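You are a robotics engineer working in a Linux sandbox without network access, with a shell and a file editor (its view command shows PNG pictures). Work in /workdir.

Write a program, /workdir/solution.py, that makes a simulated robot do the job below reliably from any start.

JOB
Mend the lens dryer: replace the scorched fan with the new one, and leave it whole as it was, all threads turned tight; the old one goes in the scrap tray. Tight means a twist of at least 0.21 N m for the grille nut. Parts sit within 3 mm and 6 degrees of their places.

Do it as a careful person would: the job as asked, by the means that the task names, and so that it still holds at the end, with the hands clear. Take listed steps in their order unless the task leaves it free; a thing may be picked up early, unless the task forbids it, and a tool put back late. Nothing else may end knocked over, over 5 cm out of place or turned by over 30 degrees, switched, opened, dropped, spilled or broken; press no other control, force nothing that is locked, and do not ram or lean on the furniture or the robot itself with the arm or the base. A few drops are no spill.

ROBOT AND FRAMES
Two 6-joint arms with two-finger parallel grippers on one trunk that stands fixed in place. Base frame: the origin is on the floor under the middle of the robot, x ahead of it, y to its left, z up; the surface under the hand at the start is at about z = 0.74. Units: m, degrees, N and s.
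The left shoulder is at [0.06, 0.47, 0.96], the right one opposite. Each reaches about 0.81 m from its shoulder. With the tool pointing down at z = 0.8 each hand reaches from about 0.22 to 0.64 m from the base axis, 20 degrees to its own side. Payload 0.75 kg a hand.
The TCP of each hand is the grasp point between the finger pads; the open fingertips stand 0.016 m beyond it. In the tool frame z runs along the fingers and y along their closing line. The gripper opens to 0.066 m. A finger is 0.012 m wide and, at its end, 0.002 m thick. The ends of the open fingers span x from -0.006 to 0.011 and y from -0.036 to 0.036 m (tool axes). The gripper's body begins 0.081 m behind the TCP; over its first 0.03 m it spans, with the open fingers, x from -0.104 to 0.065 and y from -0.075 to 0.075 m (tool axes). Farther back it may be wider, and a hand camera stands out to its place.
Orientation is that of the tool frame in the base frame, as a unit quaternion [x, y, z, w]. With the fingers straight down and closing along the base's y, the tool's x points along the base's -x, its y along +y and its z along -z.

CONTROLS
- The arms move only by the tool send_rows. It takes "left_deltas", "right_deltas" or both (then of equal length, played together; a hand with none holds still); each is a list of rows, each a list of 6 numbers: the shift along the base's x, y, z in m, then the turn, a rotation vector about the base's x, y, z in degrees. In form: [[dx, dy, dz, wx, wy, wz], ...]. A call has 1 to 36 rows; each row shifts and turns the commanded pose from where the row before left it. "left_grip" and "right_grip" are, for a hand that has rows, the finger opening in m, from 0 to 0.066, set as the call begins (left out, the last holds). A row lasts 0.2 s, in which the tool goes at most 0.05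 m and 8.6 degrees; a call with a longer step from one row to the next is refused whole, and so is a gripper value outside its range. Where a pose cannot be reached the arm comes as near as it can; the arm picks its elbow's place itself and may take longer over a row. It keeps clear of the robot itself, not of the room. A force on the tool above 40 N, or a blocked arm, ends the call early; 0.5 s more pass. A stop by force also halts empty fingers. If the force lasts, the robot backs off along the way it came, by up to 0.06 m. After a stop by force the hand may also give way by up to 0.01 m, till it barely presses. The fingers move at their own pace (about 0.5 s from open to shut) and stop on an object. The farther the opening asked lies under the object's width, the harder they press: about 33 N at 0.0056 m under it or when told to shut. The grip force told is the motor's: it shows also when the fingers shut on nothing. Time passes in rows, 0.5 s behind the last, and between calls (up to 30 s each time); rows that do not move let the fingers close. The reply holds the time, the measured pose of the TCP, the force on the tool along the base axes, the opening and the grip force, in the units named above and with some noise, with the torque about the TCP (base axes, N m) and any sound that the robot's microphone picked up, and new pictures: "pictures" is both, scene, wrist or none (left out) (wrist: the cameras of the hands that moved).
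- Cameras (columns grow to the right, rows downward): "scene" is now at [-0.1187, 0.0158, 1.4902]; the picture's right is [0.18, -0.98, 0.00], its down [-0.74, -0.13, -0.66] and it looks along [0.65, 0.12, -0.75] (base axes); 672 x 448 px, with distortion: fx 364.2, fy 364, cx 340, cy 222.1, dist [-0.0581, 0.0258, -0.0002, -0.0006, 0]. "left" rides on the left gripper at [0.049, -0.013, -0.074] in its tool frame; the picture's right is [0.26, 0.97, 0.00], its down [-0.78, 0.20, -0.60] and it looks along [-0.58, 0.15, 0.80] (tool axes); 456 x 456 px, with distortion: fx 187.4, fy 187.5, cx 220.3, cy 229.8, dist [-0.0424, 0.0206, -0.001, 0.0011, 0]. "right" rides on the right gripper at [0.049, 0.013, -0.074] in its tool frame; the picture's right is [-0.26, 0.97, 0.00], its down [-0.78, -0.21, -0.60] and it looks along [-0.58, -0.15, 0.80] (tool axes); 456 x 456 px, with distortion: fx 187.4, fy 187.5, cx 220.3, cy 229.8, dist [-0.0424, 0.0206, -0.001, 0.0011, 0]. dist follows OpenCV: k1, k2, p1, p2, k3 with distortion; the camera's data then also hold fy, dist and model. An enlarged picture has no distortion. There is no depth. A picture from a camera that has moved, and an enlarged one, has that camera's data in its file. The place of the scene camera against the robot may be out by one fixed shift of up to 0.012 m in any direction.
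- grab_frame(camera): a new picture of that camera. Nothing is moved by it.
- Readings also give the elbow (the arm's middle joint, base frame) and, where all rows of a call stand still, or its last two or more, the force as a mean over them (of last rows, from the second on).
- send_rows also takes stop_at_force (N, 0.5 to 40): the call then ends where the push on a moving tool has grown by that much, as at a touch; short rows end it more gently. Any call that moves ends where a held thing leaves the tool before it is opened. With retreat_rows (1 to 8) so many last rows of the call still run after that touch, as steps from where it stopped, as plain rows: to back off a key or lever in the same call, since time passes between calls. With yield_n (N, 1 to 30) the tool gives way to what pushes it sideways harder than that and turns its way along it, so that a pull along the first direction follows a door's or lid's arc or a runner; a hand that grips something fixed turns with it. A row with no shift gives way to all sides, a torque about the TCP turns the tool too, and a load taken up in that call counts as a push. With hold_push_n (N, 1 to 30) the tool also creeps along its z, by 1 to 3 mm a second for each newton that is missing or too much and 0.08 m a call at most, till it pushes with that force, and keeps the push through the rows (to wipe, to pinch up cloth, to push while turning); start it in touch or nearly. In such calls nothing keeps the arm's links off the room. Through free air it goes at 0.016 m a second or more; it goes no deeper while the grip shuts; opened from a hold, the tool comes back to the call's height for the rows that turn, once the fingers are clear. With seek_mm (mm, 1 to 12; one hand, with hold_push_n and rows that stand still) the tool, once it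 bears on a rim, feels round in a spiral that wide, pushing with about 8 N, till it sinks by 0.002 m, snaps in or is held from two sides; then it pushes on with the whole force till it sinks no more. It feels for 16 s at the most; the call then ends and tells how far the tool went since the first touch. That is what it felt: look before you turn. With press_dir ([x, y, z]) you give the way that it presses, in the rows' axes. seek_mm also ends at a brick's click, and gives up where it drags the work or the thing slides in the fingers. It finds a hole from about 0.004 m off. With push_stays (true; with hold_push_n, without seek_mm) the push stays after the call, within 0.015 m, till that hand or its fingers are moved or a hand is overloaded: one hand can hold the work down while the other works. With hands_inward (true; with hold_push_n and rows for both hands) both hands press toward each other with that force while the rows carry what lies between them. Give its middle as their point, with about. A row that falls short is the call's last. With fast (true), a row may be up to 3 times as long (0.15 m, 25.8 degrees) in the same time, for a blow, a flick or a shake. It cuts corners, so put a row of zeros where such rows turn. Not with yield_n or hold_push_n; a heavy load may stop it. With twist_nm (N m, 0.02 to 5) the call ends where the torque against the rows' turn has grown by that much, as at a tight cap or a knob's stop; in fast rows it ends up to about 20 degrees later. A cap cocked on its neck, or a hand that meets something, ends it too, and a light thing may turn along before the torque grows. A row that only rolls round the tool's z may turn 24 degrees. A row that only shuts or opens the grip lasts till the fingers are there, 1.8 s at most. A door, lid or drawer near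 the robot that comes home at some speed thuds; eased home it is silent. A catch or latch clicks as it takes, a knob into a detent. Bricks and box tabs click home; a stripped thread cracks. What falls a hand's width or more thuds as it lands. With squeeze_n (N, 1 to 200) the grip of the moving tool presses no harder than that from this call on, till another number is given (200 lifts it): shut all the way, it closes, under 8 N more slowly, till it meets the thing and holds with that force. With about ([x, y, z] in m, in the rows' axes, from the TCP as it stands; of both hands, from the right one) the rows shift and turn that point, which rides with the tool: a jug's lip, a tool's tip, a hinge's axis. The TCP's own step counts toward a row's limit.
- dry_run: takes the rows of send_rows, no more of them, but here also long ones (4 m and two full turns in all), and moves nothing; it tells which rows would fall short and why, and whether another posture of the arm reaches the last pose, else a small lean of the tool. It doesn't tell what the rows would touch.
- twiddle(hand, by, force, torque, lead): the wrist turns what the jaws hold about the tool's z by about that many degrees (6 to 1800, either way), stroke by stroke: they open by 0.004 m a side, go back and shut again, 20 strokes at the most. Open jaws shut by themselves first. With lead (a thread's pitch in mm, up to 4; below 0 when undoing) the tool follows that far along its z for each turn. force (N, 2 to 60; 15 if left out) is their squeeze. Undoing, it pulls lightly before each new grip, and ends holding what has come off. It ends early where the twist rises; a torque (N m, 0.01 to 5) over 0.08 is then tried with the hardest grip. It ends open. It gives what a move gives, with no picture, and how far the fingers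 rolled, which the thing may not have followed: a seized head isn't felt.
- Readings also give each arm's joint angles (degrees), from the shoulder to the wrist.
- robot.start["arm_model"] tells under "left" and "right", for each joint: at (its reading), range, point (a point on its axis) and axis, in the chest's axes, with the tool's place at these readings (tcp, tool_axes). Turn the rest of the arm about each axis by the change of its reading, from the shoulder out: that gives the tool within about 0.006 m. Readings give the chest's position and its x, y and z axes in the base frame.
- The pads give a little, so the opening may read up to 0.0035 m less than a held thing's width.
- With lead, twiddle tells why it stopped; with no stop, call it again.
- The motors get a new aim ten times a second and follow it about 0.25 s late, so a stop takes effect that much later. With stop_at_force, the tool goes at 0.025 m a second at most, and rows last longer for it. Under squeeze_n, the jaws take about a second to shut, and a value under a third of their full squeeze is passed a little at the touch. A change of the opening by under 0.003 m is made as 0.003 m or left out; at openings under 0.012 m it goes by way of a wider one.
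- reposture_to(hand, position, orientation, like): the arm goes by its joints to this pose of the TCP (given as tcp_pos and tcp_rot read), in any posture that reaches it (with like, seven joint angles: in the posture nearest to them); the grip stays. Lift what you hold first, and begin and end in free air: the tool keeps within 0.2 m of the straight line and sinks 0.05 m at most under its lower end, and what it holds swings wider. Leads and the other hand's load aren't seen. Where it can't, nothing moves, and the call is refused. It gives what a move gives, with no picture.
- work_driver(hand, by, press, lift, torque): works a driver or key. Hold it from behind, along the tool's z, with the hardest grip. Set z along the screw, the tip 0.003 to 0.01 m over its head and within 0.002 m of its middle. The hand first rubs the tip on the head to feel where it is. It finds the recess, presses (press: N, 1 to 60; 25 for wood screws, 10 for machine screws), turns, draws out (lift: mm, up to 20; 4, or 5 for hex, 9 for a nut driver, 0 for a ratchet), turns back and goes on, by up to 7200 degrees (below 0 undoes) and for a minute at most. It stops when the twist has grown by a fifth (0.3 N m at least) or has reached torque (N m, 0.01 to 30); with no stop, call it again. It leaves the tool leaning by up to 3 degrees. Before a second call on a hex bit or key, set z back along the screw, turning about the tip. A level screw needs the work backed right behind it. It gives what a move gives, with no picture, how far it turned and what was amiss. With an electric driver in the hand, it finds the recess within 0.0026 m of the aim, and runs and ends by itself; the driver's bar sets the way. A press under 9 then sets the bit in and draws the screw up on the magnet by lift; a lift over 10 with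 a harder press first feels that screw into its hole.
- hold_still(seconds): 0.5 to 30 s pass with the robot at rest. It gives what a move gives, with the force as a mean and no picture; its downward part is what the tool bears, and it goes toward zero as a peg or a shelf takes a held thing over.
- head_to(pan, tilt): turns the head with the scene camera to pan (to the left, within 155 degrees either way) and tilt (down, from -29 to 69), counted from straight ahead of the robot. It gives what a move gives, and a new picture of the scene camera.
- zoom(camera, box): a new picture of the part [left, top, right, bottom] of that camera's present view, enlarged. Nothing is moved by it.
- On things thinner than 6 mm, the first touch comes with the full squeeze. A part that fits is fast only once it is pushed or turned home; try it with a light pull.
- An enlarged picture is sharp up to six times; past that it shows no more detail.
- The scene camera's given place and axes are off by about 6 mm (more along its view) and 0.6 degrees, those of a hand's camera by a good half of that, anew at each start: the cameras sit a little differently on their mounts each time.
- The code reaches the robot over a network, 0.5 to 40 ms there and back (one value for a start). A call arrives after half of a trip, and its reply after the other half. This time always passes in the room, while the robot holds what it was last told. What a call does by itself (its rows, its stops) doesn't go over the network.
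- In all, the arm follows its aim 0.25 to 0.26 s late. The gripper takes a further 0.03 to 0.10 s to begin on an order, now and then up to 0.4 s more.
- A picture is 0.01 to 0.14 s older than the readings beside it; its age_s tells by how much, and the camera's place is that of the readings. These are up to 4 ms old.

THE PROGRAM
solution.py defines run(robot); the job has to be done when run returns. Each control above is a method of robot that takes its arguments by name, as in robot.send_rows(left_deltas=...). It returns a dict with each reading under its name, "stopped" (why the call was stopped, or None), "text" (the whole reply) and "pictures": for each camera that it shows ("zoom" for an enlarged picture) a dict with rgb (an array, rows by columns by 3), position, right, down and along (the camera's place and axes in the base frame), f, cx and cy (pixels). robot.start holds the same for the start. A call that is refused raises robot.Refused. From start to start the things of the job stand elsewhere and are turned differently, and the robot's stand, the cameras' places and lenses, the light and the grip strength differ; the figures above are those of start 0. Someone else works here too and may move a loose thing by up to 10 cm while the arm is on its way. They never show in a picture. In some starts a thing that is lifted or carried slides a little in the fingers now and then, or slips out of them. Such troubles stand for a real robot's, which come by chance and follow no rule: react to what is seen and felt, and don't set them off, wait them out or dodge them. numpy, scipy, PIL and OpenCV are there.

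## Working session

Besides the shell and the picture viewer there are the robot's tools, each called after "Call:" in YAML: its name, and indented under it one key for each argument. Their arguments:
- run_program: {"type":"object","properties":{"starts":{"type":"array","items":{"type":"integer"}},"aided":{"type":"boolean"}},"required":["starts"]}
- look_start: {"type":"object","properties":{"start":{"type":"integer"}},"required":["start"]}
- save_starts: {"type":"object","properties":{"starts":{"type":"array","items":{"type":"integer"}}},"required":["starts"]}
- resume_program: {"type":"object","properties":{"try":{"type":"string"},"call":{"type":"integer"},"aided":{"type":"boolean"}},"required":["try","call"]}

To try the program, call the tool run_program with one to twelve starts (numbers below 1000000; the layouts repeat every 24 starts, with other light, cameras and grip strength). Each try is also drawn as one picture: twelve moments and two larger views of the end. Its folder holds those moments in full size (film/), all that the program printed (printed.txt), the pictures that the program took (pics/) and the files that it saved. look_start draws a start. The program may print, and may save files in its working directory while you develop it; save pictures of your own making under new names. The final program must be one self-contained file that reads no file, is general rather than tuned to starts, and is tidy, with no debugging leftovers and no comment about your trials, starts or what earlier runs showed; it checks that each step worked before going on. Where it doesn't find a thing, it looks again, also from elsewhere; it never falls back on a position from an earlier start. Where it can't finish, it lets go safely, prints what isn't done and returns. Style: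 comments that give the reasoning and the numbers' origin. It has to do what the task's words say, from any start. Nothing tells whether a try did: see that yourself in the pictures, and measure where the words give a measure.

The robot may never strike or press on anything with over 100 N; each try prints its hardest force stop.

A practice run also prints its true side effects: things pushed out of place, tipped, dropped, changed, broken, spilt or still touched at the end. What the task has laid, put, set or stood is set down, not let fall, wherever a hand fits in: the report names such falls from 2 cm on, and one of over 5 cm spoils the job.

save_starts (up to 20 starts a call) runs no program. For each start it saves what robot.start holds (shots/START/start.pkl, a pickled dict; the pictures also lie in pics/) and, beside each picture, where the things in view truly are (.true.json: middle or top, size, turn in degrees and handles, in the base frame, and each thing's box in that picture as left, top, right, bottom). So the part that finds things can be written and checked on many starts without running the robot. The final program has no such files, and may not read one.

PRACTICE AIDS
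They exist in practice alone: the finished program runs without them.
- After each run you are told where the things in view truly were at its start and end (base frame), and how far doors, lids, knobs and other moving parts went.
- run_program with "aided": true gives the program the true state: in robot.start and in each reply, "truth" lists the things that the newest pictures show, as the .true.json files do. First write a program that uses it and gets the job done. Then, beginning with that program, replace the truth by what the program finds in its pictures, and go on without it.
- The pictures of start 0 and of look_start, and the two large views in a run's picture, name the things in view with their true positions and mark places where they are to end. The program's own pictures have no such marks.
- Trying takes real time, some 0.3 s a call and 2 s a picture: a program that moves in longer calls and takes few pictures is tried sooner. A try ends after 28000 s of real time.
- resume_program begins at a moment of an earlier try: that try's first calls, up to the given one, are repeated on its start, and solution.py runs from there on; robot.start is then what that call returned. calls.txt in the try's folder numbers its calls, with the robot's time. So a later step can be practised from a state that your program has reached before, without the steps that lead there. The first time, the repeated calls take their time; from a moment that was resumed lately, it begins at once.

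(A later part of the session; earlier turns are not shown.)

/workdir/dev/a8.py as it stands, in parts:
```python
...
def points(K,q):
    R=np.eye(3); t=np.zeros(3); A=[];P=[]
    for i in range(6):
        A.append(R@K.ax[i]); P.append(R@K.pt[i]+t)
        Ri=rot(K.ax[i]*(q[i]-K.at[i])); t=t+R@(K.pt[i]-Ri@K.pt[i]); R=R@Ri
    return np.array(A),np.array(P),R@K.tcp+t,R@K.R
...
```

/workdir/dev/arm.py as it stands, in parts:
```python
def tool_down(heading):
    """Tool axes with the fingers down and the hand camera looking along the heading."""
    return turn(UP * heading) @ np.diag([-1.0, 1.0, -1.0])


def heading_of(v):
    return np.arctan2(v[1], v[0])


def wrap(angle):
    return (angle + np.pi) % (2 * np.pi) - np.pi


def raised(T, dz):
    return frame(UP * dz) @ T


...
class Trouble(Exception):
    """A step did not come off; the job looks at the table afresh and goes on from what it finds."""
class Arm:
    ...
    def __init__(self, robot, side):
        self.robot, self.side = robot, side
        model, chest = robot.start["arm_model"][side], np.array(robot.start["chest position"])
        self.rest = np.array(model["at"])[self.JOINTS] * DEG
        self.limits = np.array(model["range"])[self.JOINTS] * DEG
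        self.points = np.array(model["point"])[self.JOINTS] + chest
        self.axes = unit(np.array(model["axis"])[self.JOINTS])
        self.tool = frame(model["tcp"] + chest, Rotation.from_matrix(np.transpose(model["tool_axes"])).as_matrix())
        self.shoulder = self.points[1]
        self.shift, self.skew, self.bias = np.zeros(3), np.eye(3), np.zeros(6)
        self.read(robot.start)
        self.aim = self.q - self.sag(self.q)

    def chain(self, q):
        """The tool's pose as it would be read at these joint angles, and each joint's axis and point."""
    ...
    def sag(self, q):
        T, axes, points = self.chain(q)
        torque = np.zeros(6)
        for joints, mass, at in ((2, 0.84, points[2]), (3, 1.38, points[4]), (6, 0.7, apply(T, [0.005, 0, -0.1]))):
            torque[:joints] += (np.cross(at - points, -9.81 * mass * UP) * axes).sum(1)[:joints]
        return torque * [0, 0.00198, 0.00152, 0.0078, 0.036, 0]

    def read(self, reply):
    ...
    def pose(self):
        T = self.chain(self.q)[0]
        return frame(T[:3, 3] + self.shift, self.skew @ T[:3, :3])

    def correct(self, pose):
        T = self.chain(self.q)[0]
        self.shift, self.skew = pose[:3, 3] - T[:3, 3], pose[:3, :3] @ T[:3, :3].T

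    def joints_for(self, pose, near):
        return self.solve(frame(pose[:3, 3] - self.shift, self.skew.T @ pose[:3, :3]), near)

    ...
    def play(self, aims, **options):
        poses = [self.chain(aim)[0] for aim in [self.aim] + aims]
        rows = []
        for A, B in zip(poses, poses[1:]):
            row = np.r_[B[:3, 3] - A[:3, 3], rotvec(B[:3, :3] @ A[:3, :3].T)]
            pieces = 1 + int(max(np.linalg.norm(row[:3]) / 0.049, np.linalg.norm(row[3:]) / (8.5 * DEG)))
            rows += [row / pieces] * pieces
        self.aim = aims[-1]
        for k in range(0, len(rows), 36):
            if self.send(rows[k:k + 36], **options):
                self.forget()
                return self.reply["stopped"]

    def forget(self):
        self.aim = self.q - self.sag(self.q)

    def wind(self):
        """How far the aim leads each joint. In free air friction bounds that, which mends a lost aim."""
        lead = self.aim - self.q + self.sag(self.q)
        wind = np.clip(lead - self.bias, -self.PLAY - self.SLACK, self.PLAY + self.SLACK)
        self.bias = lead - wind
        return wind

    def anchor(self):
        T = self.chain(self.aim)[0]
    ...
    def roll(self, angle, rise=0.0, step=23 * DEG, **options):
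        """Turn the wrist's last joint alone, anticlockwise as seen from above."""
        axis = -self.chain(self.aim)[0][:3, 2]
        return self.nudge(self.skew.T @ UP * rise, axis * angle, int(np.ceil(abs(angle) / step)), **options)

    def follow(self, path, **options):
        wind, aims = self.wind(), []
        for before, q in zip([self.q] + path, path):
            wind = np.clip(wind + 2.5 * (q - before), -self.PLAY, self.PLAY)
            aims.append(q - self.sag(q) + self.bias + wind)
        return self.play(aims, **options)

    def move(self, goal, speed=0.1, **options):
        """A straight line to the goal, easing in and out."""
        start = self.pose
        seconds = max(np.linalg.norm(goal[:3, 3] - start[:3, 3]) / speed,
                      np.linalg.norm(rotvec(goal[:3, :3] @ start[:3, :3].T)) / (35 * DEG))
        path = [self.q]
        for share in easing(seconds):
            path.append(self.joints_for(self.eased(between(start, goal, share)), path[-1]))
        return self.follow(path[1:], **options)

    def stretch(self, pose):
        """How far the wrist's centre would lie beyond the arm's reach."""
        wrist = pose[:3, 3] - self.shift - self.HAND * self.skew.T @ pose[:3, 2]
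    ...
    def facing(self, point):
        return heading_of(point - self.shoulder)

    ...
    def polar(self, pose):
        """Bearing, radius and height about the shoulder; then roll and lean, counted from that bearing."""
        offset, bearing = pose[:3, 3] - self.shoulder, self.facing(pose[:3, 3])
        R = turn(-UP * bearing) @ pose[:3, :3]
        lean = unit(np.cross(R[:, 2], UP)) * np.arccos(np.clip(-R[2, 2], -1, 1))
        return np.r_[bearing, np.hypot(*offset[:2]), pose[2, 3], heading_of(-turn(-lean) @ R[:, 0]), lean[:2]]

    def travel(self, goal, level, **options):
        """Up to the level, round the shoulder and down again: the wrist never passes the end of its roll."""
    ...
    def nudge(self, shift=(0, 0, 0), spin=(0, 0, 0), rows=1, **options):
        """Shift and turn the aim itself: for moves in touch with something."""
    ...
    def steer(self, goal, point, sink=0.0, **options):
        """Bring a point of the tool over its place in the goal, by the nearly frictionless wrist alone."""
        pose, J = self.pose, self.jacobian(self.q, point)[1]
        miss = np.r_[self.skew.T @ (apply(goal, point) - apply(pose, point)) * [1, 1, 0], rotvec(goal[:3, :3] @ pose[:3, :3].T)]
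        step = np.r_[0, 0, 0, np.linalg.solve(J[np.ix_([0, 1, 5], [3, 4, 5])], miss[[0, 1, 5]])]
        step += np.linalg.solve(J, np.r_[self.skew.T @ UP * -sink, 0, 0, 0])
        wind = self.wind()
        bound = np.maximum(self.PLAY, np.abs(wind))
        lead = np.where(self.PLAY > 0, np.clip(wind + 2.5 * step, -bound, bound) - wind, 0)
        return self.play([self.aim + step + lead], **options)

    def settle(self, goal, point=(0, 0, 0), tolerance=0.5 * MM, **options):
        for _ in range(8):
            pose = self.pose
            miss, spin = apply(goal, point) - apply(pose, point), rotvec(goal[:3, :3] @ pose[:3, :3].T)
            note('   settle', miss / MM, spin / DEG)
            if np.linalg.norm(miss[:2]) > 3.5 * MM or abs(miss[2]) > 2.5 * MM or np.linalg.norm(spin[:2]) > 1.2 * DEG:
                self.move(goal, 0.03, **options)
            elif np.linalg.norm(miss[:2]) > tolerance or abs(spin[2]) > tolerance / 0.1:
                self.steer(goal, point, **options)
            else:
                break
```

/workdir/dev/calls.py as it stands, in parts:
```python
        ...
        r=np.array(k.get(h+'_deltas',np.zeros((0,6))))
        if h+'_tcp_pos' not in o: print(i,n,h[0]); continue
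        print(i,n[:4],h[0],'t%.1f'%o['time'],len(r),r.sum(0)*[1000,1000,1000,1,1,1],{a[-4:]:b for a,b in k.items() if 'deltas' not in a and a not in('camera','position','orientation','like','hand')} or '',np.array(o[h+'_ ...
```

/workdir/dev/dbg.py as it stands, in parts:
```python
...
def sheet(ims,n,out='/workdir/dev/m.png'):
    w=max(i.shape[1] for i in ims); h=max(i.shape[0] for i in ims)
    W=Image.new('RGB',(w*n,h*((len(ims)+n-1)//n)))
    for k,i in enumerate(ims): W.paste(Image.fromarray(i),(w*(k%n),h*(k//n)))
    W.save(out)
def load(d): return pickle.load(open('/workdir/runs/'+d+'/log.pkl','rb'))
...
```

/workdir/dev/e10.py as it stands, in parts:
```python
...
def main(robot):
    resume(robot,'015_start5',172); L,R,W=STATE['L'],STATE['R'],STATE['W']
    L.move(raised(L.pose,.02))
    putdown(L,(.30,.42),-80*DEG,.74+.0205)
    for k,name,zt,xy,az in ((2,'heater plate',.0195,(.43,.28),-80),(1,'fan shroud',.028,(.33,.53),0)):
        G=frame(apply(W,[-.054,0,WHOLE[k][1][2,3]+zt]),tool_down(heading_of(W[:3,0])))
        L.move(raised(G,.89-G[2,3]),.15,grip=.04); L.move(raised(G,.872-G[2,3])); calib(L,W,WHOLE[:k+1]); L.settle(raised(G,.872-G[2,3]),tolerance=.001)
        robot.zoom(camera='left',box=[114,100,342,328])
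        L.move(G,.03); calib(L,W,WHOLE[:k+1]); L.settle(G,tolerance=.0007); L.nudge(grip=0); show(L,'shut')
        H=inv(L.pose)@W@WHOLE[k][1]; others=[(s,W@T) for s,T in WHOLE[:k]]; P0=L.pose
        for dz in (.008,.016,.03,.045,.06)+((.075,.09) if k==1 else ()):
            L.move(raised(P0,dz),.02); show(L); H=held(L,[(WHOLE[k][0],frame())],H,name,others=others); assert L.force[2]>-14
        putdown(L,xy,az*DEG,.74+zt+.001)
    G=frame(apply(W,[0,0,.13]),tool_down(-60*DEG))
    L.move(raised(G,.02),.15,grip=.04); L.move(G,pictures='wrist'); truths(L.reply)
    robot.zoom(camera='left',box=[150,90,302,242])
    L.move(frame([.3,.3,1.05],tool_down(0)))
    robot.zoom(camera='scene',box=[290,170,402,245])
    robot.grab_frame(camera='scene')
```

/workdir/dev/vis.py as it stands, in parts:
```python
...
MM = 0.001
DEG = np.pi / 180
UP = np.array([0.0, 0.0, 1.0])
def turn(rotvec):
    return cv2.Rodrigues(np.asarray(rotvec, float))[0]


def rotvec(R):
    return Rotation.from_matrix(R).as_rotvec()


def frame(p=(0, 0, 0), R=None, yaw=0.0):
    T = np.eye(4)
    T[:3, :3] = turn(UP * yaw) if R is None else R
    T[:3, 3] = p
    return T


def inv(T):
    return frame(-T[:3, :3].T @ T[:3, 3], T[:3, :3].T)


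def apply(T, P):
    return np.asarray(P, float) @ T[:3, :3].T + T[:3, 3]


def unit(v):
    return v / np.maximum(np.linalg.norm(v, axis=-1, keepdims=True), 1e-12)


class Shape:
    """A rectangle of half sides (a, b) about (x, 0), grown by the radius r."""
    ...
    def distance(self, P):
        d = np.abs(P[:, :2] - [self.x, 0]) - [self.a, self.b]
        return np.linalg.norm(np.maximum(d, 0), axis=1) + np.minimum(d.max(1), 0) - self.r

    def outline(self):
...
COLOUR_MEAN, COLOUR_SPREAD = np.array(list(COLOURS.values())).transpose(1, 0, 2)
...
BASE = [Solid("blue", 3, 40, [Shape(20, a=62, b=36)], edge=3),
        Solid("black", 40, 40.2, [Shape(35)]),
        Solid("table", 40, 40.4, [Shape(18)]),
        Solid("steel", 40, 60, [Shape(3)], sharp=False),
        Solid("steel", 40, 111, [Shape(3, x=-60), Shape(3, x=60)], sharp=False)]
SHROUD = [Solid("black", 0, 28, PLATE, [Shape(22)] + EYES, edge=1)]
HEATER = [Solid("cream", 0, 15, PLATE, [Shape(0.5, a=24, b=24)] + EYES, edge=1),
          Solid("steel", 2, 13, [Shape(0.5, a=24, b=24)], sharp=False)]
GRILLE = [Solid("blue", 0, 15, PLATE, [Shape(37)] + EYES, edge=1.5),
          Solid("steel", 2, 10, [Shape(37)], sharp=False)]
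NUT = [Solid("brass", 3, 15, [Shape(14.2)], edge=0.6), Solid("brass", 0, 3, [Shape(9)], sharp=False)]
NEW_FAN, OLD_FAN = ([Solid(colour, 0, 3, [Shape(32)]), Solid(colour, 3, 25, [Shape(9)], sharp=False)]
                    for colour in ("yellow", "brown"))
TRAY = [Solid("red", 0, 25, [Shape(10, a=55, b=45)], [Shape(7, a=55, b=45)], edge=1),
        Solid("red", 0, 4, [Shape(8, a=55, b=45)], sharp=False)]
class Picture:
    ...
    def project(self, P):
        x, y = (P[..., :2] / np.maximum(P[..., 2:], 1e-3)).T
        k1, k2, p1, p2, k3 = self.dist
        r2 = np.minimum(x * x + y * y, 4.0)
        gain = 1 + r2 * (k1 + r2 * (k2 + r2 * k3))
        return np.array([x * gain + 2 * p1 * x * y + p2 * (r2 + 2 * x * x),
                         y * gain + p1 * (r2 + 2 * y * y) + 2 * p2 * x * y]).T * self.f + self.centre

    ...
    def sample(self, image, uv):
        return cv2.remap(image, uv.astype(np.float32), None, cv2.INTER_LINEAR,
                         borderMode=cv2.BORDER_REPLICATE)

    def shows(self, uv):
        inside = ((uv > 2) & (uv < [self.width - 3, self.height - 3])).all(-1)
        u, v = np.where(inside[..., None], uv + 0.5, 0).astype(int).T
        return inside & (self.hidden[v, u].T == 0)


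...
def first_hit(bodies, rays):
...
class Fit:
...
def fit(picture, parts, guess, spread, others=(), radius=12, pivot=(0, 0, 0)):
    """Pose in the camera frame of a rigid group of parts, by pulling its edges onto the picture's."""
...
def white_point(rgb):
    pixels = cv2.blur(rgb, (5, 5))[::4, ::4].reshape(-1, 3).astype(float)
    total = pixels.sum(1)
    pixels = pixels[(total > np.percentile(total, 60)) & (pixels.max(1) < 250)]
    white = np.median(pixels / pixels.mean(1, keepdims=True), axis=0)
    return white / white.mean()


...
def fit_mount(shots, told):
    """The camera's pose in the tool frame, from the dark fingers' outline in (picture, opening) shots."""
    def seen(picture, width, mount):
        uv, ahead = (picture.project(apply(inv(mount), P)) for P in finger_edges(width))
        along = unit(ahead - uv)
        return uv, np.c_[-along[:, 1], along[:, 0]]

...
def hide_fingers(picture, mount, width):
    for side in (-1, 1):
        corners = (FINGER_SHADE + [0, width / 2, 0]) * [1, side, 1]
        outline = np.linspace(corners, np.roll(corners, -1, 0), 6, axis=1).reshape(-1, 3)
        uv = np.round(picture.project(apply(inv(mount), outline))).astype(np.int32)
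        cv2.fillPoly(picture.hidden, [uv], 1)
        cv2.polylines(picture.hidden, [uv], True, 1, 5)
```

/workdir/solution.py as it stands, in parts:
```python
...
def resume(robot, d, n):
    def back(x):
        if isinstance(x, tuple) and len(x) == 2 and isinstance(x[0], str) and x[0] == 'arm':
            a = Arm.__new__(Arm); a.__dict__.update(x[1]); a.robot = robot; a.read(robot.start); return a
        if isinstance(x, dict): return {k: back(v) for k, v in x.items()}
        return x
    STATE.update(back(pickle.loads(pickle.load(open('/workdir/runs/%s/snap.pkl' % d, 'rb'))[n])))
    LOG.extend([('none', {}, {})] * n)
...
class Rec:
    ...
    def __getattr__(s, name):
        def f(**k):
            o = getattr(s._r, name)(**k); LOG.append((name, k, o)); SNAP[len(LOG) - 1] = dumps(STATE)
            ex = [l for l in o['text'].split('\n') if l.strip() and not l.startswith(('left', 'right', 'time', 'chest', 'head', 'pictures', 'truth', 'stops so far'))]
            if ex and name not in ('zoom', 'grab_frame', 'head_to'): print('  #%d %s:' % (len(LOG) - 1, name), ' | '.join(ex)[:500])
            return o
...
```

View /workdir/dev/m.png

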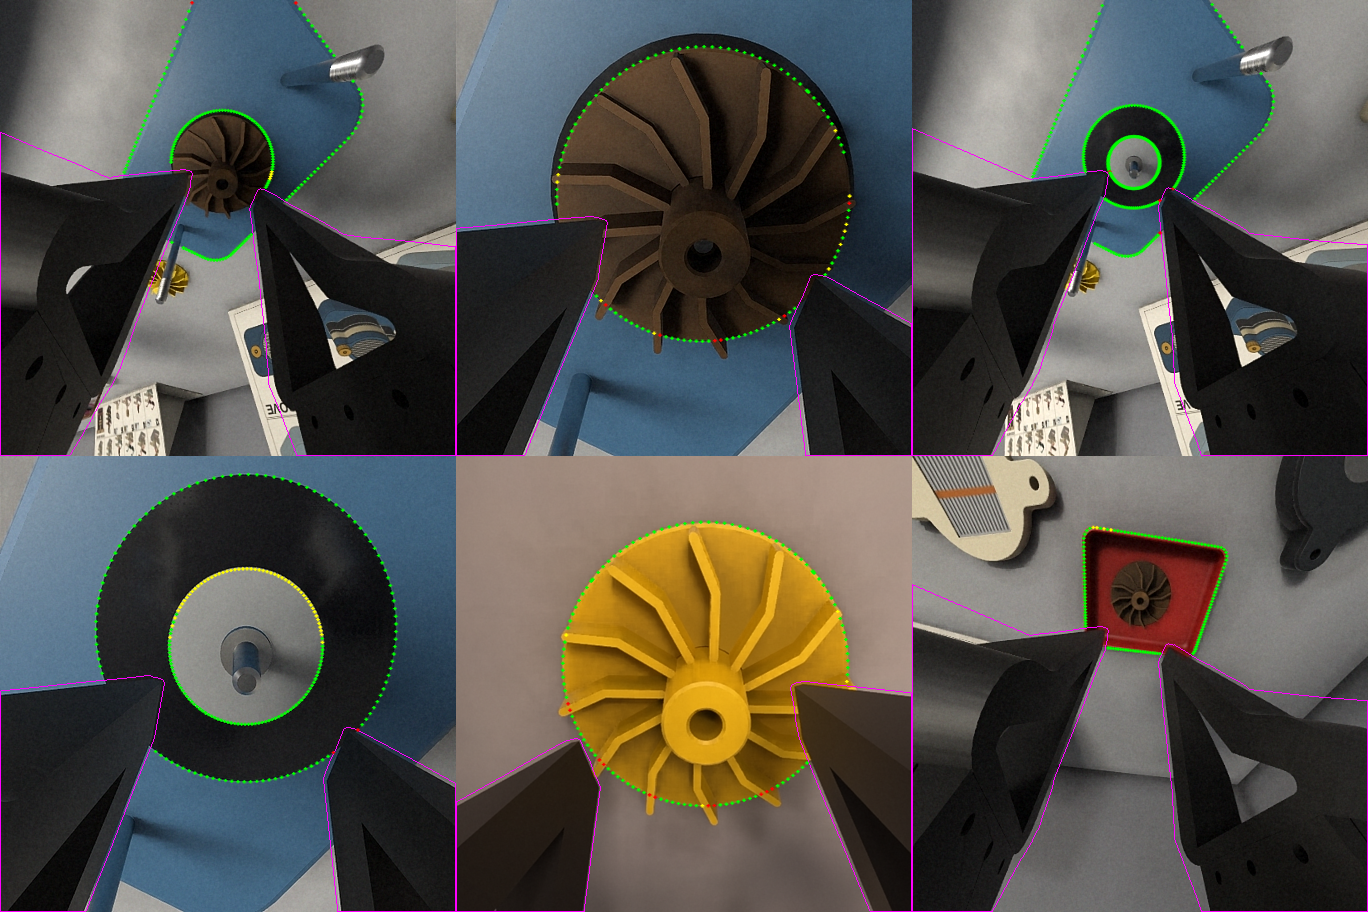

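```bash
cd /workdir/dev && python3 - <<'E'
s=open('vis.py').read()
s=s.replace('[Shape(32)]','[Shape(33)]').replace('[Shape(18)]','[Shape(18.4)]')
open('vis.py','w').write(s)
s=open('arm.py').read()
s=s.replace('''        self.aim = self.q - self.sag(self.q)

    def chain''','''        self.forget()
        self.parked, self.registered = False, False
        data = robot.start["pictures"][side]
        self.white = white_point(data["rgb"])
        picture = Picture(data, self.white)
        self.mount = fit_mount([(picture, self.width)], inv(self.pose) @ picture.told)[0]

    def shot(self):
        """A picture of the hand's camera, and that camera's pose."""
        picture = Picture(self.robot.grab_frame(camera=self.side)["pictures"][self.side], self.white)
        hide_fingers(picture, self.mount, self.width)
        return picture, self.pose @ self.mount

    def chain''',1)
s=s.replace('''    def forget(self):
        self.aim = self.q - self.sag(self.q)
''','''    def forget(self):
        self.aim, self.wound = self.q - self.sag(self.q), np.zeros(6)
''')
s=s.replace('''            aims.append(q - self.sag(q) + self.bias + wind)
        return self.play(aims, **options)
''','''            aims.append(q - self.sag(q) + self.bias + wind)
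        self.wound = wind
        return self.play(aims, **options)

    def slide(self, rise, speed=0.025, **options):
        """Straight up or down with no regard to where the hand has got to: for a hand that a stud guides."""
        count = int(np.ceil(abs(rise) / speed / 0.2))
        before, aims = self.q, [self.aim]
        for k in range(1, count + 1):
            q = self.joints_for(raised(self.pose, rise * k / count), before)
            wound = np.clip(self.wound + 2.5 * (q - before), -self.PLAY, self.PLAY)
            aims.append(aims[-1] + q - before - self.sag(q) + self.sag(before) + wound - self.wound)
            before, self.wound = q, wound
        return self.play(aims[1:], **options)
''')
s=s.replace('''        return self.play([self.aim + step + lead], **options)''','''        self.wound = np.clip(wind + lead, -self.PLAY, self.PLAY)
        return self.play([self.aim + step + lead], **options)''')
s=s.replace("""            note('   settle', miss / MM, spin / DEG)\n""","")
open('arm.py','w').write(s)
E
cat > table.py <<'E'


TABLE = 0.74
CELL = 2.5 * MM
CELLS = np.stack(np.meshgrid(np.arange(0.1, 0.8, CELL), np.arange(-0.55, 0.62, CELL), [TABLE], indexing="ij"), -1)[:, :, 0]


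def top_view(picture, camera, height=0.0):
    """The tones over the table as seen from above, with the brightness counted from the table's."""
    uv = picture.project(apply(inv(camera), CELLS + height * UP))
    view, shown = picture.sample(picture.tones, uv), picture.shows(uv)
    view[..., 0] -= np.percentile(view[shown, 0], 60)
    return view, shown


def blobs(picture, camera, solid, count=5):
    """The places on the table that look most like a patch of the solid's colour and size."""
    view, shown = top_view(picture, camera, (solid.z0 + solid.z1) / 2)
    misfit = (((view - COLOUR_MEAN[solid.colour]) / COLOUR_SPREAD[solid.colour]) ** 2).sum(-1)
    like = np.exp(-np.maximum(misfit - 3, 0)) * shown
    radius = (solid.shapes[0].r + solid.shapes[0].b) / CELL
    score = cv2.GaussianBlur(like, (0, 0), 0.6 * radius) - cv2.GaussianBlur(like, (0, 0), 1.5 * radius)
    peaks = (score > 0.05) & (score == cv2.dilate(score, np.ones((int(radius) | 1,) * 2)))
    return CELLS[peaks][np.argsort(-score[peaks])[:count]]


def room_in(mask):
    """Each cell's distance from the mask's border: above 0 inside, below 0 outside."""
    inside, outside = (cv2.distanceTransform(np.uint8(m), cv2.DIST_L2, 5) for m in (mask, ~mask))
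    return np.clip(inside - outside, -400, 400) * CELL


def lookup(grid, points):
    index = np.round((points[..., :2] - CELLS[0, 0, :2]) / CELL).astype(int)
    index = np.clip(index, 0, np.array(grid.shape) - 1)
    return grid[index[..., 0], index[..., 1]]


def hulls(mask):
    filled = np.zeros(mask.shape, np.uint8)
    for contour in cv2.findContours(np.uint8(mask), cv2.RETR_EXTERNAL, cv2.CHAIN_APPROX_SIMPLE)[0]:
        cv2.fillConvexPoly(filled, cv2.convexHull(contour), 1)
    return filled > 0


def map_table(picture, camera, bodies):
    """Two maps: the room on the bare table, and the distance from whatever stands on it besides the bodies."""
    view, shown = top_view(picture, camera)
    slope = np.hypot(*np.gradient(cv2.GaussianBlur(view[..., 0], (0, 0), 1.0)))
    plain = shown & (slope < 0.025) & (view[..., 0] > -0.6) & (np.hypot(view[..., 1], view[..., 2]) < 0.06)
    _, labels, sizes, _ = cv2.connectedComponentsWithStats(np.uint8(room_in(plain) > 15 * MM))
    bare = room_in(labels == 1 + sizes[1:, cv2.CC_STAT_AREA].argmax()) > -15 * MM
    rays = unit(apply(inv(camera), CELLS[::2, ::2]))
    depth, _ = first_hit([(solids, inv(camera) @ T) for solids, T in bodies], rays.reshape(-1, 3))
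    known = cv2.resize(np.uint8(np.isfinite(depth)).reshape(rays.shape[:2]), bare.shape[::-1]) > 0
    strange = hulls(bare) & ~bare & (room_in(known) < -20 * MM)
    strange = hulls(room_in(room_in(strange) > 20 * MM) > -20 * MM)
    return room_in(bare), room_in(~strange)
E
cat > job.py <<'E'


STUD_TIP, SHAFT_TIP = 111 * MM, 60 * MM
LOOK_LEVEL, TRAVEL_LEVEL = TABLE + 155 * MM, TABLE + 200 * MM
PAD = np.array([1, 0, 12]) * MM
STROKE, PITCH, THREAD = 324 * DEG, 1 * MM, 6 * MM


def hand_points(opening):
    """Points on the outside of the hand, in the tool frame."""
    finger = np.array([[x, y, z] for z, y, xs in ((16, 3, (-6, 11)), (-20, 18, (-15, 0, 16)), (-48, 35, (-26, 0, 20, 34)),
                                                  (-48, 60, (20, 34))) for x in xs]) * MM + [0, opening / 2, 0]
    body = [[x, y, -81] for x in np.linspace(-104, 65, 12) for y in np.linspace(-75, 75, 11) if x > -45 or abs(y) < 35]
    cameras = [[x, y, z] for x, z in ((35, -62), (50, -62), (68, -62), (-130, -120)) for y in (-30, -15, 0, 15, 30)]
    return np.vstack([finger, finger * [1, -1, 1], np.array(body + cameras) * MM])


class Thing:
    """Something that stands on the table. Its frame lies in the middle of its foot."""
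    round, fitted = False, False

    def __init__(self, name, solids):
        self.name, self.solids, self.pose = name, solids, None
        self.height = max(solid.z1 for solid in solids)
        self.outline = np.vstack([shape.outline()[0][::6] for shape in solids[0].shapes]) @ np.eye(2, 3)


class Part(Thing):
    """A thing with a seat on the base. While it is fitted, it lies on its studs or shaft, lift above that seat."""

    def __init__(self, name, solids, x, z, fitted=True):
        super().__init__(name, solids)
        self.seat, self.fitted, self.lift = frame([x * MM, 0, z * MM]), fitted, 0.0


class Nut(Part):
    round, tip, width, opening, holes, tight = True, STUD_TIP, 27 * MM, 50 * MM, np.zeros((1, 3)), False

    def grasps(self):
        return [frame(12 * MM * UP - tool_down(0) @ PAD, tool_down(0))]


class Fan(Part):
    round, tip, width, opening, holes = True, SHAFT_TIP, 16 * MM, 36 * MM, np.zeros((1, 3))

    def grasps(self):
        leant = [tool_down(0) @ turn([0, -lean * DEG, 0]) for lean in range(0, 31, 5)]
        return [frame(21 * MM * UP - R @ PAD, R) for R in leant]


class Plate(Part):
    tip, width, opening, holes = STUD_TIP, 23 * MM, 45 * MM, np.array([[-60, 0, 0], [60, 0, 0]]) * MM

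    def grasps(self):
        grasp = frame([-54.5 * MM, 0, max(19.5 * MM, self.height)], tool_down(0))
        return [grasp, frame(yaw=np.pi) @ grasp]


class Job:
    def __init__(self, robot):
        self.robot = robot
        self.arms = [Arm(robot, side) for side in ("left", "right")]
        self.base, self.tray = Thing("dryer", BASE), Thing("scrap tray", TRAY)
        self.old, self.new = Fan("scorched fan", OLD_FAN, 0, 41.5), Fan("new fan", NEW_FAN, 0, 41.5, fitted=False)
        self.plates = [Plate("fan shroud", SHROUD, 0, 40), Plate("heater plate", HEATER, 0, 68), Plate("top grille", GRILLE, 0, 83)]
        self.nuts = [Nut("grille nut", NUT, x, 98) for x in (-60, 60)]
        self.parts = [self.old, self.new] + self.plates + self.nuts
        self.arm, self.held, self.hold = self.arms[0], None, None
        self.scrapped, self.room, self.leeway = False, None, None

    # Where things are

    def place_of(self, thing):
        if thing is self.held:
            return self.arm.pose @ self.hold
        return self.base.pose @ raised(thing.seat, thing.lift) if thing.fitted else thing.pose

    def group(self, thing):
        """The thing with what moves along with it."""
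        return [thing] + [part for part in self.parts if thing is self.base and part.fitted and part is not self.held]

    def bodies(self, without=(), seen_from=np.eye(4)):
        things = [thing for thing in [self.base, self.tray] + self.parts if thing not in without]
        return [(thing.solids, inv(seen_from) @ self.place_of(thing)) for thing in things
                if thing is self.held or (self.base if thing.fitted else thing).pose is not None]

    def match(self, thing, picture, camera, guess, doubt, lean=1.5 * DEG):
        """Fit a thing that stands on the table within about doubt of the guess."""
        group = self.group(thing)
        parts = [(thing.solids, np.eye(4))] + [(part.solids, raised(part.seat, part.lift)) for part in group[1:]]
        guess = inv(camera) @ guess
        return fit(picture, parts, guess, [doubt, doubt, 3 * MM, lean, lean, doubt / 0.1], self.bodies(group, camera),
                   1.3 * doubt * picture.f[0] / np.linalg.norm(guess[:3, 3]), UP * thing.height / 2)

    def stand(self, thing, seen):
        """Take a seen pose for the thing's, set upright on the table about its middle."""
        x, y, _ = apply(seen, UP * thing.height / 2)
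        yaw = heading_of(seen[:3, 0])
        if thing.pose is not None and seen[:3, 0] @ thing.pose[:3, 0] < 0:
            yaw += np.pi
        thing.pose = frame([x, y, TABLE], yaw=yaw)

    def find(self, thing, picture, camera):
        """Look for a thing in the whole picture."""
        best = None
        for point in blobs(picture, camera, thing.solids[0]):
            if self.leeway is not None and lookup(self.leeway, point) < 0:
                continue
            for yaw in [0] if thing.round else np.arange(0, 180, 22.5) * DEG:
                found = self.match(thing, picture, camera, frame(point, yaw=yaw), 30 * MM, 0.5 * DEG)
                if found.share > 0.35:
                    found = self.match(thing, picture, camera, camera @ found.T, 8 * MM, 0.5 * DEG)
                if found.share > 0.6 and (best is None or found.count * found.share > best.count * best.share):
                    best = found
            if best is not None and best.share > 0.8:
                break
        note('find', thing.name, best and (best.count, round(best.share, 2)))
        if best is not None:
            self.stand(thing, camera @ best.T)
        return best is not None

    def survey(self):
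        for arm in self.arms:
            self.park(arm)
        data = self.robot.head_to(pan=0, tilt=52)["pictures"]["scene"]
        picture = Picture(data, white_point(data["rgb"]))
        for thing in [self.base, self.tray] + [part for part in self.parts if not part.fitted]:
            if not (thing is self.old and self.scrapped) and not self.find(thing, picture, picture.told):
                raise Trouble(f"the {thing.name} is not to be seen")
        if self.room is None:
            self.room, self.leeway = map_table(picture, picture.told, self.bodies())

    def see(self, thing, doubt=8 * MM):
        """Measure a thing under the hand. It stands level on the table, which tells the hand's true tilt and height."""
        arm = self.arm
        picture, camera = arm.shot()
        if self.held:
            self.see_held(picture, camera)
        found = self.match(thing, picture, camera, thing.pose, doubt, (1.5 if arm.registered else 4) * DEG)
        note_see(self, thing, found, camera)
        if found.share < 0.5:
            raise Trouble(f"the {thing.name} is not where it was")
        if arm.registered:
            self.stand(thing, camera @ found.T)
        arm.correct(thing.pose @ inv(found.T) @ inv(arm.mount))
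        arm.registered = True
        return picture, arm.pose @ arm.mount

    def see_held(self, picture, camera):
        arm, part = self.arm, self.held
        found = fit(picture, [(part.solids, np.eye(4))], inv(arm.mount) @ self.hold, [2 * MM] * 3 + [2 * DEG] * 3,
                    self.bodies([part], camera), pivot=apply(inv(self.hold), PAD))
        note_held(self, found)
        if found.share < 0.4:
            raise Trouble(f"the {part.name} does not lie in the fingers as it should")
        self.hold = arm.mount @ found.T

    def see_lift(self, part):
        """Measure how far a fitted part lies above its seat."""
        picture, camera = self.see(self.base)
        found = fit(picture, [(part.solids, np.eye(4))], inv(camera) @ self.place_of(part),
                    [0.2 * MM, 0.2 * MM, 3 * MM] + [0.2 * DEG] * 3, self.bodies([part], camera))
        part.lift = (inv(self.base.pose @ part.seat) @ camera @ found.T)[2, 3]
        note('      lift %.2f (%.2f)' % (part.lift / MM, found.share))
        return part.lift

    # Choosing arms, grasps and places

    def clearance(self, points, without):
        gap = (lookup(self.leeway, points) + 0.35 * (points[:, 2] - TABLE)).min()
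        for solids, T in self.bodies(without):
            local = apply(inv(T), points)
            for solid in solids:
                low = local[local[:, 2] < solid.z1 + gap]
                for shape in solid.shapes if len(low) else ():
                    gap = min(gap, np.maximum(shape.distance(low), low[:, 2] - solid.z1).min())
        return gap

    def approach(self, arm, part, grasp, place):
        """The cost and the tool's pose of the best way to hold the part so at that place."""
        on_base = place[2, 3] > TABLE + 20 * MM
        rise = TABLE + part.tip - place[2, 3] + 5 * MM if on_base else 10 * MM
        best = np.inf, None
        for yaw in np.arange(0, 360, 15) * DEG if part.round else [0]:
            tool = place @ frame(yaw=yaw) @ grasp
            _, radius, _, roll, *lean = arm.polar(tool)
            stretch = arm.stretch(raised(tool, rise)) + (0 if on_base else 10 * MM) + (0 if arm.registered else 15 * MM)
            cost = np.exp(stretch / (15 * MM)) + np.hypot(*lean) / (15 * DEG) + (roll / (150 * DEG)) ** 2
            if stretch < 0 and radius > 0.2 and abs(roll) < 165 * DEG and cost < best[0]:
                gap = self.clearance(apply(tool, hand_points(part.opening)), [part] + (self.parts if on_base else []))
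                cost += 3 * np.exp(-gap / (10 * MM))
                if gap > 0 and cost < best[0]:
                    best = cost, tool
        return best

    def choose(self, part, *places):
        """The arm and grasp that suit all the places best, or None."""
        options = [(sum(self.approach(arm, part, grasp, place)[0] for place in places), arm, grasp)
                   for arm in self.arms for grasp in part.grasps()]
        cost, arm, grasp = min(options, key=lambda option: option[0])
        return (arm, grasp) if np.isfinite(cost) else None

    def free_spot(self, part, near, users):
        """The place on the bare table nearest to a point where each (arm, grasp) of the users can hold the part."""
        R = turn(UP * heading_of(self.place_of(part)[:3, 0]))
        cells = CELLS[::4, ::4].reshape(-1, 3)
        rims = cells[:, None] + np.vstack([part.outline, part.outline / 2]) @ R.T
        room = lookup(self.room, rims).min(1) + 10 * MM
        for solids, T in self.bodies([part]):
            for shape in solids[0].shapes:
                room = np.minimum(room, shape.distance(apply(inv(T), rims.reshape(-1, 3))).reshape(len(cells), -1).min(1))
        order = np.argsort(np.linalg.norm((cells - near)[:, :2], axis=1) + 5 * np.maximum(45 * MM - room, 0))
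        for cell in cells[order[room[order] > 25 * MM]]:
            if all(self.approach(arm, part, grasp, frame(cell, R))[0] < 1.2 for arm, grasp in users):
                return frame(cell, R)
        raise Trouble(f"there is no room to lay the {part.name} down")

    # Handling

    def park(self, arm):
        if not arm.parked:
            arm.travel(frame([0.3, arm.shoulder[1], 1.0], tool_down(0)), TRAVEL_LEVEL)
            arm.parked = True

    def hover(self, arm, tool, thing, **options):
        """Bring the hand over a tool pose, above all that stands there, and look at the thing."""
        if arm is not self.arm:
            self.park(self.arm)
        self.arm, arm.parked = arm, False
        near = np.linalg.norm((tool - arm.pose)[:2, 3]) < 0.13
        arm.travel(raised(tool, LOOK_LEVEL - tool[2, 3]), LOOK_LEVEL if near else TRAVEL_LEVEL, **options)
        if thing:
            self.see(thing, 25 * MM)

    def register(self, arm):
        """A first look at the dryer ties this arm's readings to the places that the head has seen."""
        if not arm.registered:
            middle = self.base.pose[:3, 3]
            R = tool_down(arm.facing(middle))
            self.hover(arm, frame(middle + 30 * MM * R[:, 0], R), self.base)

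    def grip(self, part, squeeze=200):
        self.arm.nudge(grip=0, squeeze_n=squeeze)
        if abs(self.arm.width - part.width) > 3.5 * MM:
            raise Trouble(f"the fingers did not close on the {part.name}")

    def let_go(self, part):
        self.arm.nudge(grip=part.opening, squeeze_n=200)
        self.held = None

    def pick(self, part, arm, grasp):
        thing = self.base if part.fitted else part
        tool = self.approach(arm, part, grasp, self.place_of(part))[1]
        grasp = inv(self.place_of(part)) @ tool
        self.hover(arm, tool, thing, grip=part.opening)
        for height in 22 * MM, 0:
            tool = self.place_of(part) @ grasp
            if np.linalg.norm((tool - arm.pose)[:2, 3]) > 8 * MM:
                arm.move(raised(tool, arm.pose[2, 3] - tool[2, 3]))
            arm.move(raised(tool, height), 0.1 if height else 0.03)
            if height:
                self.see(thing)
        arm.settle(tool, PAD, 1 * MM)
        self.grip(part)
        self.held, self.hold = part, inv(grasp)
        show(arm, 'gripped')
        note_seated(self, thing)
        if part.fitted:
            self.draw_off(part)

    def draw_off(self, part):
        arm = self.arm
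        for _ in range(12):
            left = TABLE + part.tip + 3 * MM - self.place_of(part)[2, 3]
            if left < 1 * MM:
                part.fitted, part.pose = False, None
                return
            arm.slide(min(left + 1 * MM, 12 * MM))
            show(arm, 'draw')
            if arm.force[2] < -16:
                break
        raise Trouble(f"the {part.name} does not come off")

    def lay(self, part, place, thing=None):
        """Set the held part down at a place on the table, or in a thing that stands there."""
        arm = self.arm
        tool = self.approach(arm, part, inv(self.hold), place)[1]
        place = tool @ self.hold
        offset = inv(thing.pose) @ place if thing else None
        self.hover(arm, tool, thing)
        if thing:
            place = thing.pose @ offset
        else:
            self.see_held(*arm.shot())
        tool = place @ inv(self.hold)
        arm.move(raised(tool, 12 * MM))
        arm.move(raised(tool, -2 * MM), 0.02)
        show(arm, 'laid')
        self.let_go(part)
        part.pose = place
        arm.move(raised(tool, 40 * MM))
        if not thing:
            self.see(part)

    def thread(self, part, tool, lift=0.0):
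        """Lower the held part over its studs or shaft till it lies lift above its seat."""
        arm = self.arm
        seat = frame(part.seat[:3, 3], yaw=heading_of((inv(self.base.pose) @ tool @ self.hold)[:3, 0]))
        entry = part.tip - seat[2, 3]
        goal = lambda height: self.base.pose @ raised(seat, height) @ inv(self.hold)
        height = lambda: self.place_of(part)[2, 3] - TABLE - seat[2, 3]
        self.hover(arm, tool, self.base)
        for attempt in range(5):
            arm.move(goal(entry + 12 * MM), 0.06)
            self.see(self.base)
            arm.move(goal(entry + 4 * MM), 0.02)
            self.see(self.base)
            point = apply(self.hold, part.holes.mean(0))
            arm.settle(goal(entry + 3 * MM), point, 0.6 * MM)
            note_rel(self, 'aligned')
            for _ in range(6):
                if height() < entry - 1 * MM:
                    break
                arm.steer(goal(height()), point, 1.5 * MM)
                note_rel(self, 'sink')
            arm.slide(-6 * MM)
            self.see_held(*arm.shot())
            note_rel(self, 'entered')
            if apply(self.place_of(part), part.holes)[:, 2].max() < TABLE + part.tip - 3.5 * MM:
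                break
            arm.slide(entry + 4 * MM - height())
        else:
            raise Trouble(f"the {part.name} does not go on")
        part.fitted = True
        for _ in range(10):
            before = height()
            step = min(before - lift + 3 * MM, 12 * MM)
            if step < 1 * MM:
                break
            arm.slide(-step)
            note_rel(self, 'down')
            if before - height() < step - 4 * MM or step < 12 * MM:
                break
        part.lift = height()

    # The steps of the job

    def take_off(self, part):
        arm, grasp = self.choose(part, self.place_of(part))
        self.pick(part, arm, grasp)
        self.lay(part, self.free_spot(part, self.base.pose[:3, 3], [(arm, grasp)]))

    def scrap(self, part):
        place = raised(self.tray.pose, 4 * MM)
        arm, grasp = self.choose(part, self.place_of(part), place)
        self.pick(part, arm, grasp)
        self.lay(part, place, self.tray)
        self.scrapped = True

    def put_on(self, part):
        seat = self.base.pose @ part.seat
        arm, grasp = self.choose(part, part.pose, seat)
        self.pick(part, arm, grasp)
        self.thread(part, self.approach(arm, part, inv(self.hold), seat)[1], THREAD if part in self.nuts else 0)
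        self.let_go(part)
        arm.slide(20 * MM, 0.05)
        self.see_lift(part)

    def stroke_start(self, nut, way):
        """The tool's pose round a fitted nut with the whole of the wrist's roll ahead; way is 1 to undo, -1 to do up."""
        place = self.base.pose @ raised(nut.seat, 0.6 * nut.lift)
        return frame(place[:3, 3], yaw=self.arm.facing(place[:3, 3]) - way * STROKE / 2) @ nut.grasps()[0]

    def reach_round(self, nut, way):
        arm, _ = self.choose(nut, self.place_of(nut))
        if arm is not self.arm:
            self.park(self.arm)
            self.arm = arm
        self.hover(arm, self.stroke_start(nut, way), self.base, grip=nut.opening)
        arm.move(raised(self.stroke_start(nut, way), 15 * MM), 0.05)
        arm.move(self.stroke_start(nut, way), 0.03)

    def unscrew(self, nut):
        self.reach_round(nut, 1)
        arm = self.arm
        for _ in range(12):
            last = self.see_lift(nut) > THREAD - 0.7 * PITCH
            arm.settle(self.stroke_start(nut, 1), PAD, 1 * MM)
            self.grip(nut)
            hold = inv(arm.pose) @ frame(self.place_of(nut)[:3, 3], yaw=heading_of(-arm.pose[:3, 0]))
            arm.roll(STROKE, PITCH * STROKE / (2 * np.pi))
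            show(arm, 'turned')
            if last:
                self.held, self.hold = nut, hold
                self.draw_off(nut)
                return self.lay(nut, self.free_spot(nut, self.base.pose[:3, 3], [(arm, nut.grasps()[0])]))
            self.let_go(nut)
            arm.roll(-STROKE)
        raise Trouble("a grille nut does not come undone")

    def screw_down(self, nut):
        raise Trouble("todo")

    def next_step(self):
        if self.old.fitted:
            for part in self.nuts + self.plates[::-1]:
                if part.fitted:
                    return self.unscrew if part in self.nuts else self.take_off, part
        if not self.scrapped:
            return self.scrap, self.old
        for part in [self.new] + self.plates + self.nuts:
            if not part.fitted:
                return self.put_on, part
            if part in self.nuts and not part.tight:
                return self.screw_down, part

    def run(self):
        if self.room is None:
            self.survey()
            for arm in self.arms:
                self.register(arm)
        while step := self.next_step():
            note_step(self, step)
            step[0](step[1])
E
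cat > devlib.py <<'E'


import pickle, time, os, traceback, sys, copy
np.set_printoptions(precision=1, suppress=True, linewidth=200, floatmode='fixed')
LOG = []; SNAP = {}; JOB = []
def things_of(j): return [j.base, j.tray] + j.parts
def dumps():
    if not JOB: return None
    j = JOB[0]; T = things_of(j)
    rest = {k: v for k, v in j.__dict__.items() if k not in ('robot', 'arms', 'arm', 'held', 'base', 'tray', 'old', 'new', 'plates', 'nuts', 'parts', 'room', 'leeway')}
    return pickle.dumps(dict(arms=[{k: v for k, v in a.__dict__.items() if k not in ('robot', 'reply')} for a in j.arms], arm=j.arms.index(j.arm),
        held=T.index(j.held) if j.held else None, things=[{k: v for k, v in t.__dict__.items() if k not in ('solids', 'outline')} for t in T], rest=rest))
def restore(robot, d, n, start=None):
    S = pickle.load(open('/workdir/runs/%s/snap.pkl' % d, 'rb'))
    class R0: start = S['start']; Refused = Exception
    j = Job(R0); s = pickle.loads(S[n]); j.robot = robot; T = things_of(j)
    for a, x in zip(j.arms, s['arms']):
        a.__dict__.update(x); a.robot = robot
        if a.side + '_tcp_pos' in (start or robot.start): a.read(start or robot.start)
    for t, x in zip(T, s['things']): t.__dict__.update(x)
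    j.__dict__.update(s['rest']); j.arm = j.arms[s['arm']]; j.held = None if s['held'] is None else T[s['held']]
    j.room, j.leeway = S['maps']; SNAP['start'] = S['start']
    return j
def resume(robot, d, n):
    j = restore(robot, d, n); LOG.extend([('none', {}, {})] * n); JOB.append(j); return j
def note(*a): print(*a)
def tag(): return '#%d' % (len(LOG) - 1)
def truth_of(name, near=None):
    ts = [t for t in (LOG[-1][2].get('truth', []) if LOG else []) if 'centre' in t and t['name'].startswith(name)]
    if near is not None: ts.sort(key=lambda t: np.linalg.norm(np.array(t['centre'])[:2] - near[:2]))
    return ' true %s y%s t%s' % (np.array(ts[0]['centre']) * 1000, ts[0].get('yaw'), ts[0].get('tilt')) if ts else ''
def note_see(j, thing, f, cam):
    T = cam @ f.T
    print('  ', tag(), 'see', thing.name, '%.2f/%d' % (f.share, f.count), (T[:3, 3] - UP * TABLE) / MM, 'y%.1f' % (heading_of(T[:3, 0]) / DEG), 'tilt', T[:2, 2] / DEG, truth_of(thing.name, T[:3, 3]))
def note_held(j, f):
    H = j.arm.mount @ f.T; p = apply(inv(j.hold), PAD)
    print('  ', tag(), 'held', j.held.name, '%.2f/%d' % (f.share, f.count), 'pad at', (apply(H, apply(inv(j.hold), PAD)) - PAD) / MM, rotvec(H[:3, :3] @ j.hold[:3, :3].T) / DEG, 'org', H[:3, 3] / MM, 'ax', H[:2, 2] / DEG)
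def note_rel(j, t):
    T = inv(j.base.pose @ j.held.seat) @ j.place_of(j.held); h = j.held.holes
    print('  ', tag(), t, ((apply(T, h) - h) / MM).ravel(), 'tilt', T[:2, 2] / DEG, 'F', j.arm.force, 'w%.1f' % (j.arm.width / MM))
def note_seated(j, thing):
    if thing is j.base: j.see(thing); note_rel(j, 'SEATED')
    else: j.see_held(*j.arm.shot())
def note_step(j, step): print(tag(), 'STEP', step[0].__name__, step[1].name, 't%.0f' % j.arm.reply['time'])
class Rec:
    def __init__(s, robot):
        s._r = robot; s.start = dict(robot.start); s.Refused = robot.Refused; LOG.append(('start', {}, s.start)); SNAP['start'] = s.start
    def __getattr__(s, name):
        def f(**k):
            o = getattr(s._r, name)(**k); LOG.append((name, k, o)); SNAP[len(LOG) - 1] = dumps()
            ex = [l for l in o['text'].split('\n') if l.strip() and not l.startswith(('left', 'right', 'time', 'chest', 'head', 'pictures', 'truth', 'stops so far'))]
            if ex and name not in ('zoom', 'grab_frame', 'head_to'): print('  #%d !! %s:' % (len(LOG) - 1, name), ' | '.join(ex)[:300])
            return o
        return f
def show(arm, t=''):
    T = arm.pose
    print('  ', tag(), t, arm.side[0], T[:3, 3] / MM, 'tilt', T[:2, 2] / DEG, 'az %.1f' % (heading_of(-T[:3, 0]) / DEG), 'F', arm.force, 'Tz %.2f' % arm.torque[2], 'w %.1f' % (arm.width / MM))
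def main(robot):
    JOB.append(Job(robot)); JOB[0].run()
def run(robot):
    r = Rec(robot); sys.stdout = open('out.txt', 'w', buffering=1)
    try: main(r)
    except Exception: print(traceback.format_exc()[-900:])
    finally:
        if JOB: SNAP['maps'] = JOB[0].room, JOB[0].leeway
        pickle.dump(LOG, open('log.pkl', 'wb')); pickle.dump(SNAP, open('snap.pkl', 'wb'))
E
cat > build.sh <<'E'
#!/bin/bash
cd /workdir/dev; cat vis.py arm.py table.py job.py devlib.py "$@" > ../solution.py; python3 -m py_compile ../solution.py
E
cat > off.py <<'E'
import glob,sys
exec(compile(''.join(open('/workdir/dev/%s.py'%f).read() for f in ('vis','arm','table','job','devlib')),'/workdir/solution.py','exec'))
from dbg import *
def job_at(d,n,L):
    st={}
    for k in range(n+1): st.update(L[k][2])
    class Rb: start=st; Refused=Exception
    return restore(Rb,d,n)
def shot_at(j,L,n):
    a=j.arm; p=Picture(L[n][2]['pictures'][a.side],a.white); hide_fingers(p,a.mount,a.width); return p,a.pose@a.mount
E
./build.sh
cat > b3.py <<'E'
from off import *
ims=[]
def note(*a): print(a[2],end=' ')
for s in range(24,36):
    L=load('018_start%d'%s)
    class Rb:
        start=L[0][2]
        def head_to(**k): return L[3][2]
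    j=Job(Rb); t=time.time()
    for a in j.arms: a.parked=True
    try: j.survey()
    except Trouble as e: print(e); continue
    out=[]
    for th in (j.base,j.tray,j.new):
        tr=[t for t in L[3][2]['truth'] if t['name'].startswith(th.name) and 'centre' in t][0]
        out.append(np.r_[(th.pose[:2,3]-tr['centre'][:2])/MM,0 if th.round else wrap(2*(heading_of(th.pose[:3,0])-tr['yaw']*DEG))/2/DEG].round().astype(int))
    print(s,'%.1fs'%(time.time()-t),*out)
    im=np.zeros(j.room.shape+(3,),np.uint8); im[j.room>0]=150; im[j.leeway<0]=(200,0,0); ims.append(im[::-2,::-2].copy())
sheet(ims,4)
E
python3 b3.py; df -h /workdir | tail -1; du -sh /workdir/runs
```

```text
find dryer (np.int64(360), np.float64(0.86))
find scrap tray (np.int64(120), np.float64(0.87))
find new fan (np.int64(98), np.float64(1.0))
24 2.1s [-6  4  0] [-7  3  1] [-9  5  0]
find dryer (np.int64(479), np.float64(0.97))
find scrap tray (np.int64(127), np.float64(0.93))
find new fan (np.int64(119), np.float64(1.0))
25 2.1s [ -3 -11  -1] [ -3 -18   0] [-10 -10   0]
find dryer (np.int64(412), np.float64(0.91))
find scrap tray (np.int64(119), np.float64(0.88))
find new fan (np.int64(130), np.float64(1.0))
26 2.2s [0 5 1] [ 1 10  1] [2 6 0]
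find dryer (np.int64(541), np.float64(0.97))
find scrap tray (np.int64(122), np.float64(0.9))
find new fan (np.int64(126), np.float64(0.95))
27 2.3s [-18   3   1] [-24   2   0] [-20   3   0]
find dryer (np.int64(417), np.float64(0.95))
find scrap tray (np.int64(119), np.float64(0.87))
find new fan (np.int64(128), np.float64(0.97))
28 2.3s [-4 -9  0] [-3 -9  0] [ -3 -11   0]
find dryer (np.int64(470), np.float64(0.98))
find scrap tray (np.int64(116), np.float64(0.85))
find new fan (np.int64(123), np.float64(1.0))
29 2.1s [4 0 0] [5 2 0] [6 0 0]
find dryer (np.int64(480), np.float64(0.95))
find scrap tray (np.int64(106), np.float64(0.78))
find new fan (np.int64(119), np.float64(1.0))
30 2.9s [-9  5  0] [-26  -2   1] [-15  11   0]
find dryer (np.int64(417), np.float64(0.96))
find scrap tray (np.int64(120), np.float64(0.88))
find new fan (np.int64(130), np.float64(0.98))
31 2.0s [-2 -5 -1] [ -3 -10   0] [-4 -3  0]
find dryer (np.int64(411), np.float64(0.94))
find scrap tray (np.int64(132), np.float64(0.97))
find new fan (np.int64(129), np.float64(0.98))
32 2.0s [6 5 1] [ 9 11  0] [11  1  0]
find dryer (np.int64(475), np.float64(0.97))
find scrap tray (np.int64(129), np.float64(0.96))
find new fan (np.int64(132), np.float64(1.0))
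33 2.9s [-15   1   1] [-12   7   0] [-11   0   0]
find dryer (np.int64(504), np.float64(0.95))
find scrap tray (np.int64(121), np.float64(0.89))
find new fan (np.int64(119), np.float64(0.99))
34 2.0s [ 2 -1 -1] [11  4 -1] [ 2 -2  0]
find dryer (np.int64(450), np.float64(0.91))
find scrap tray (np.int64(119), np.float64(0.87))
find new fan (np.int64(132), np.float64(1.0))
35 2.1s [-3 -8 -1] [-1 -5  0] [ -1 -10   0]
/dev/vda        252G  2.0G   80G   3% /
546M	/workdir/runs
```

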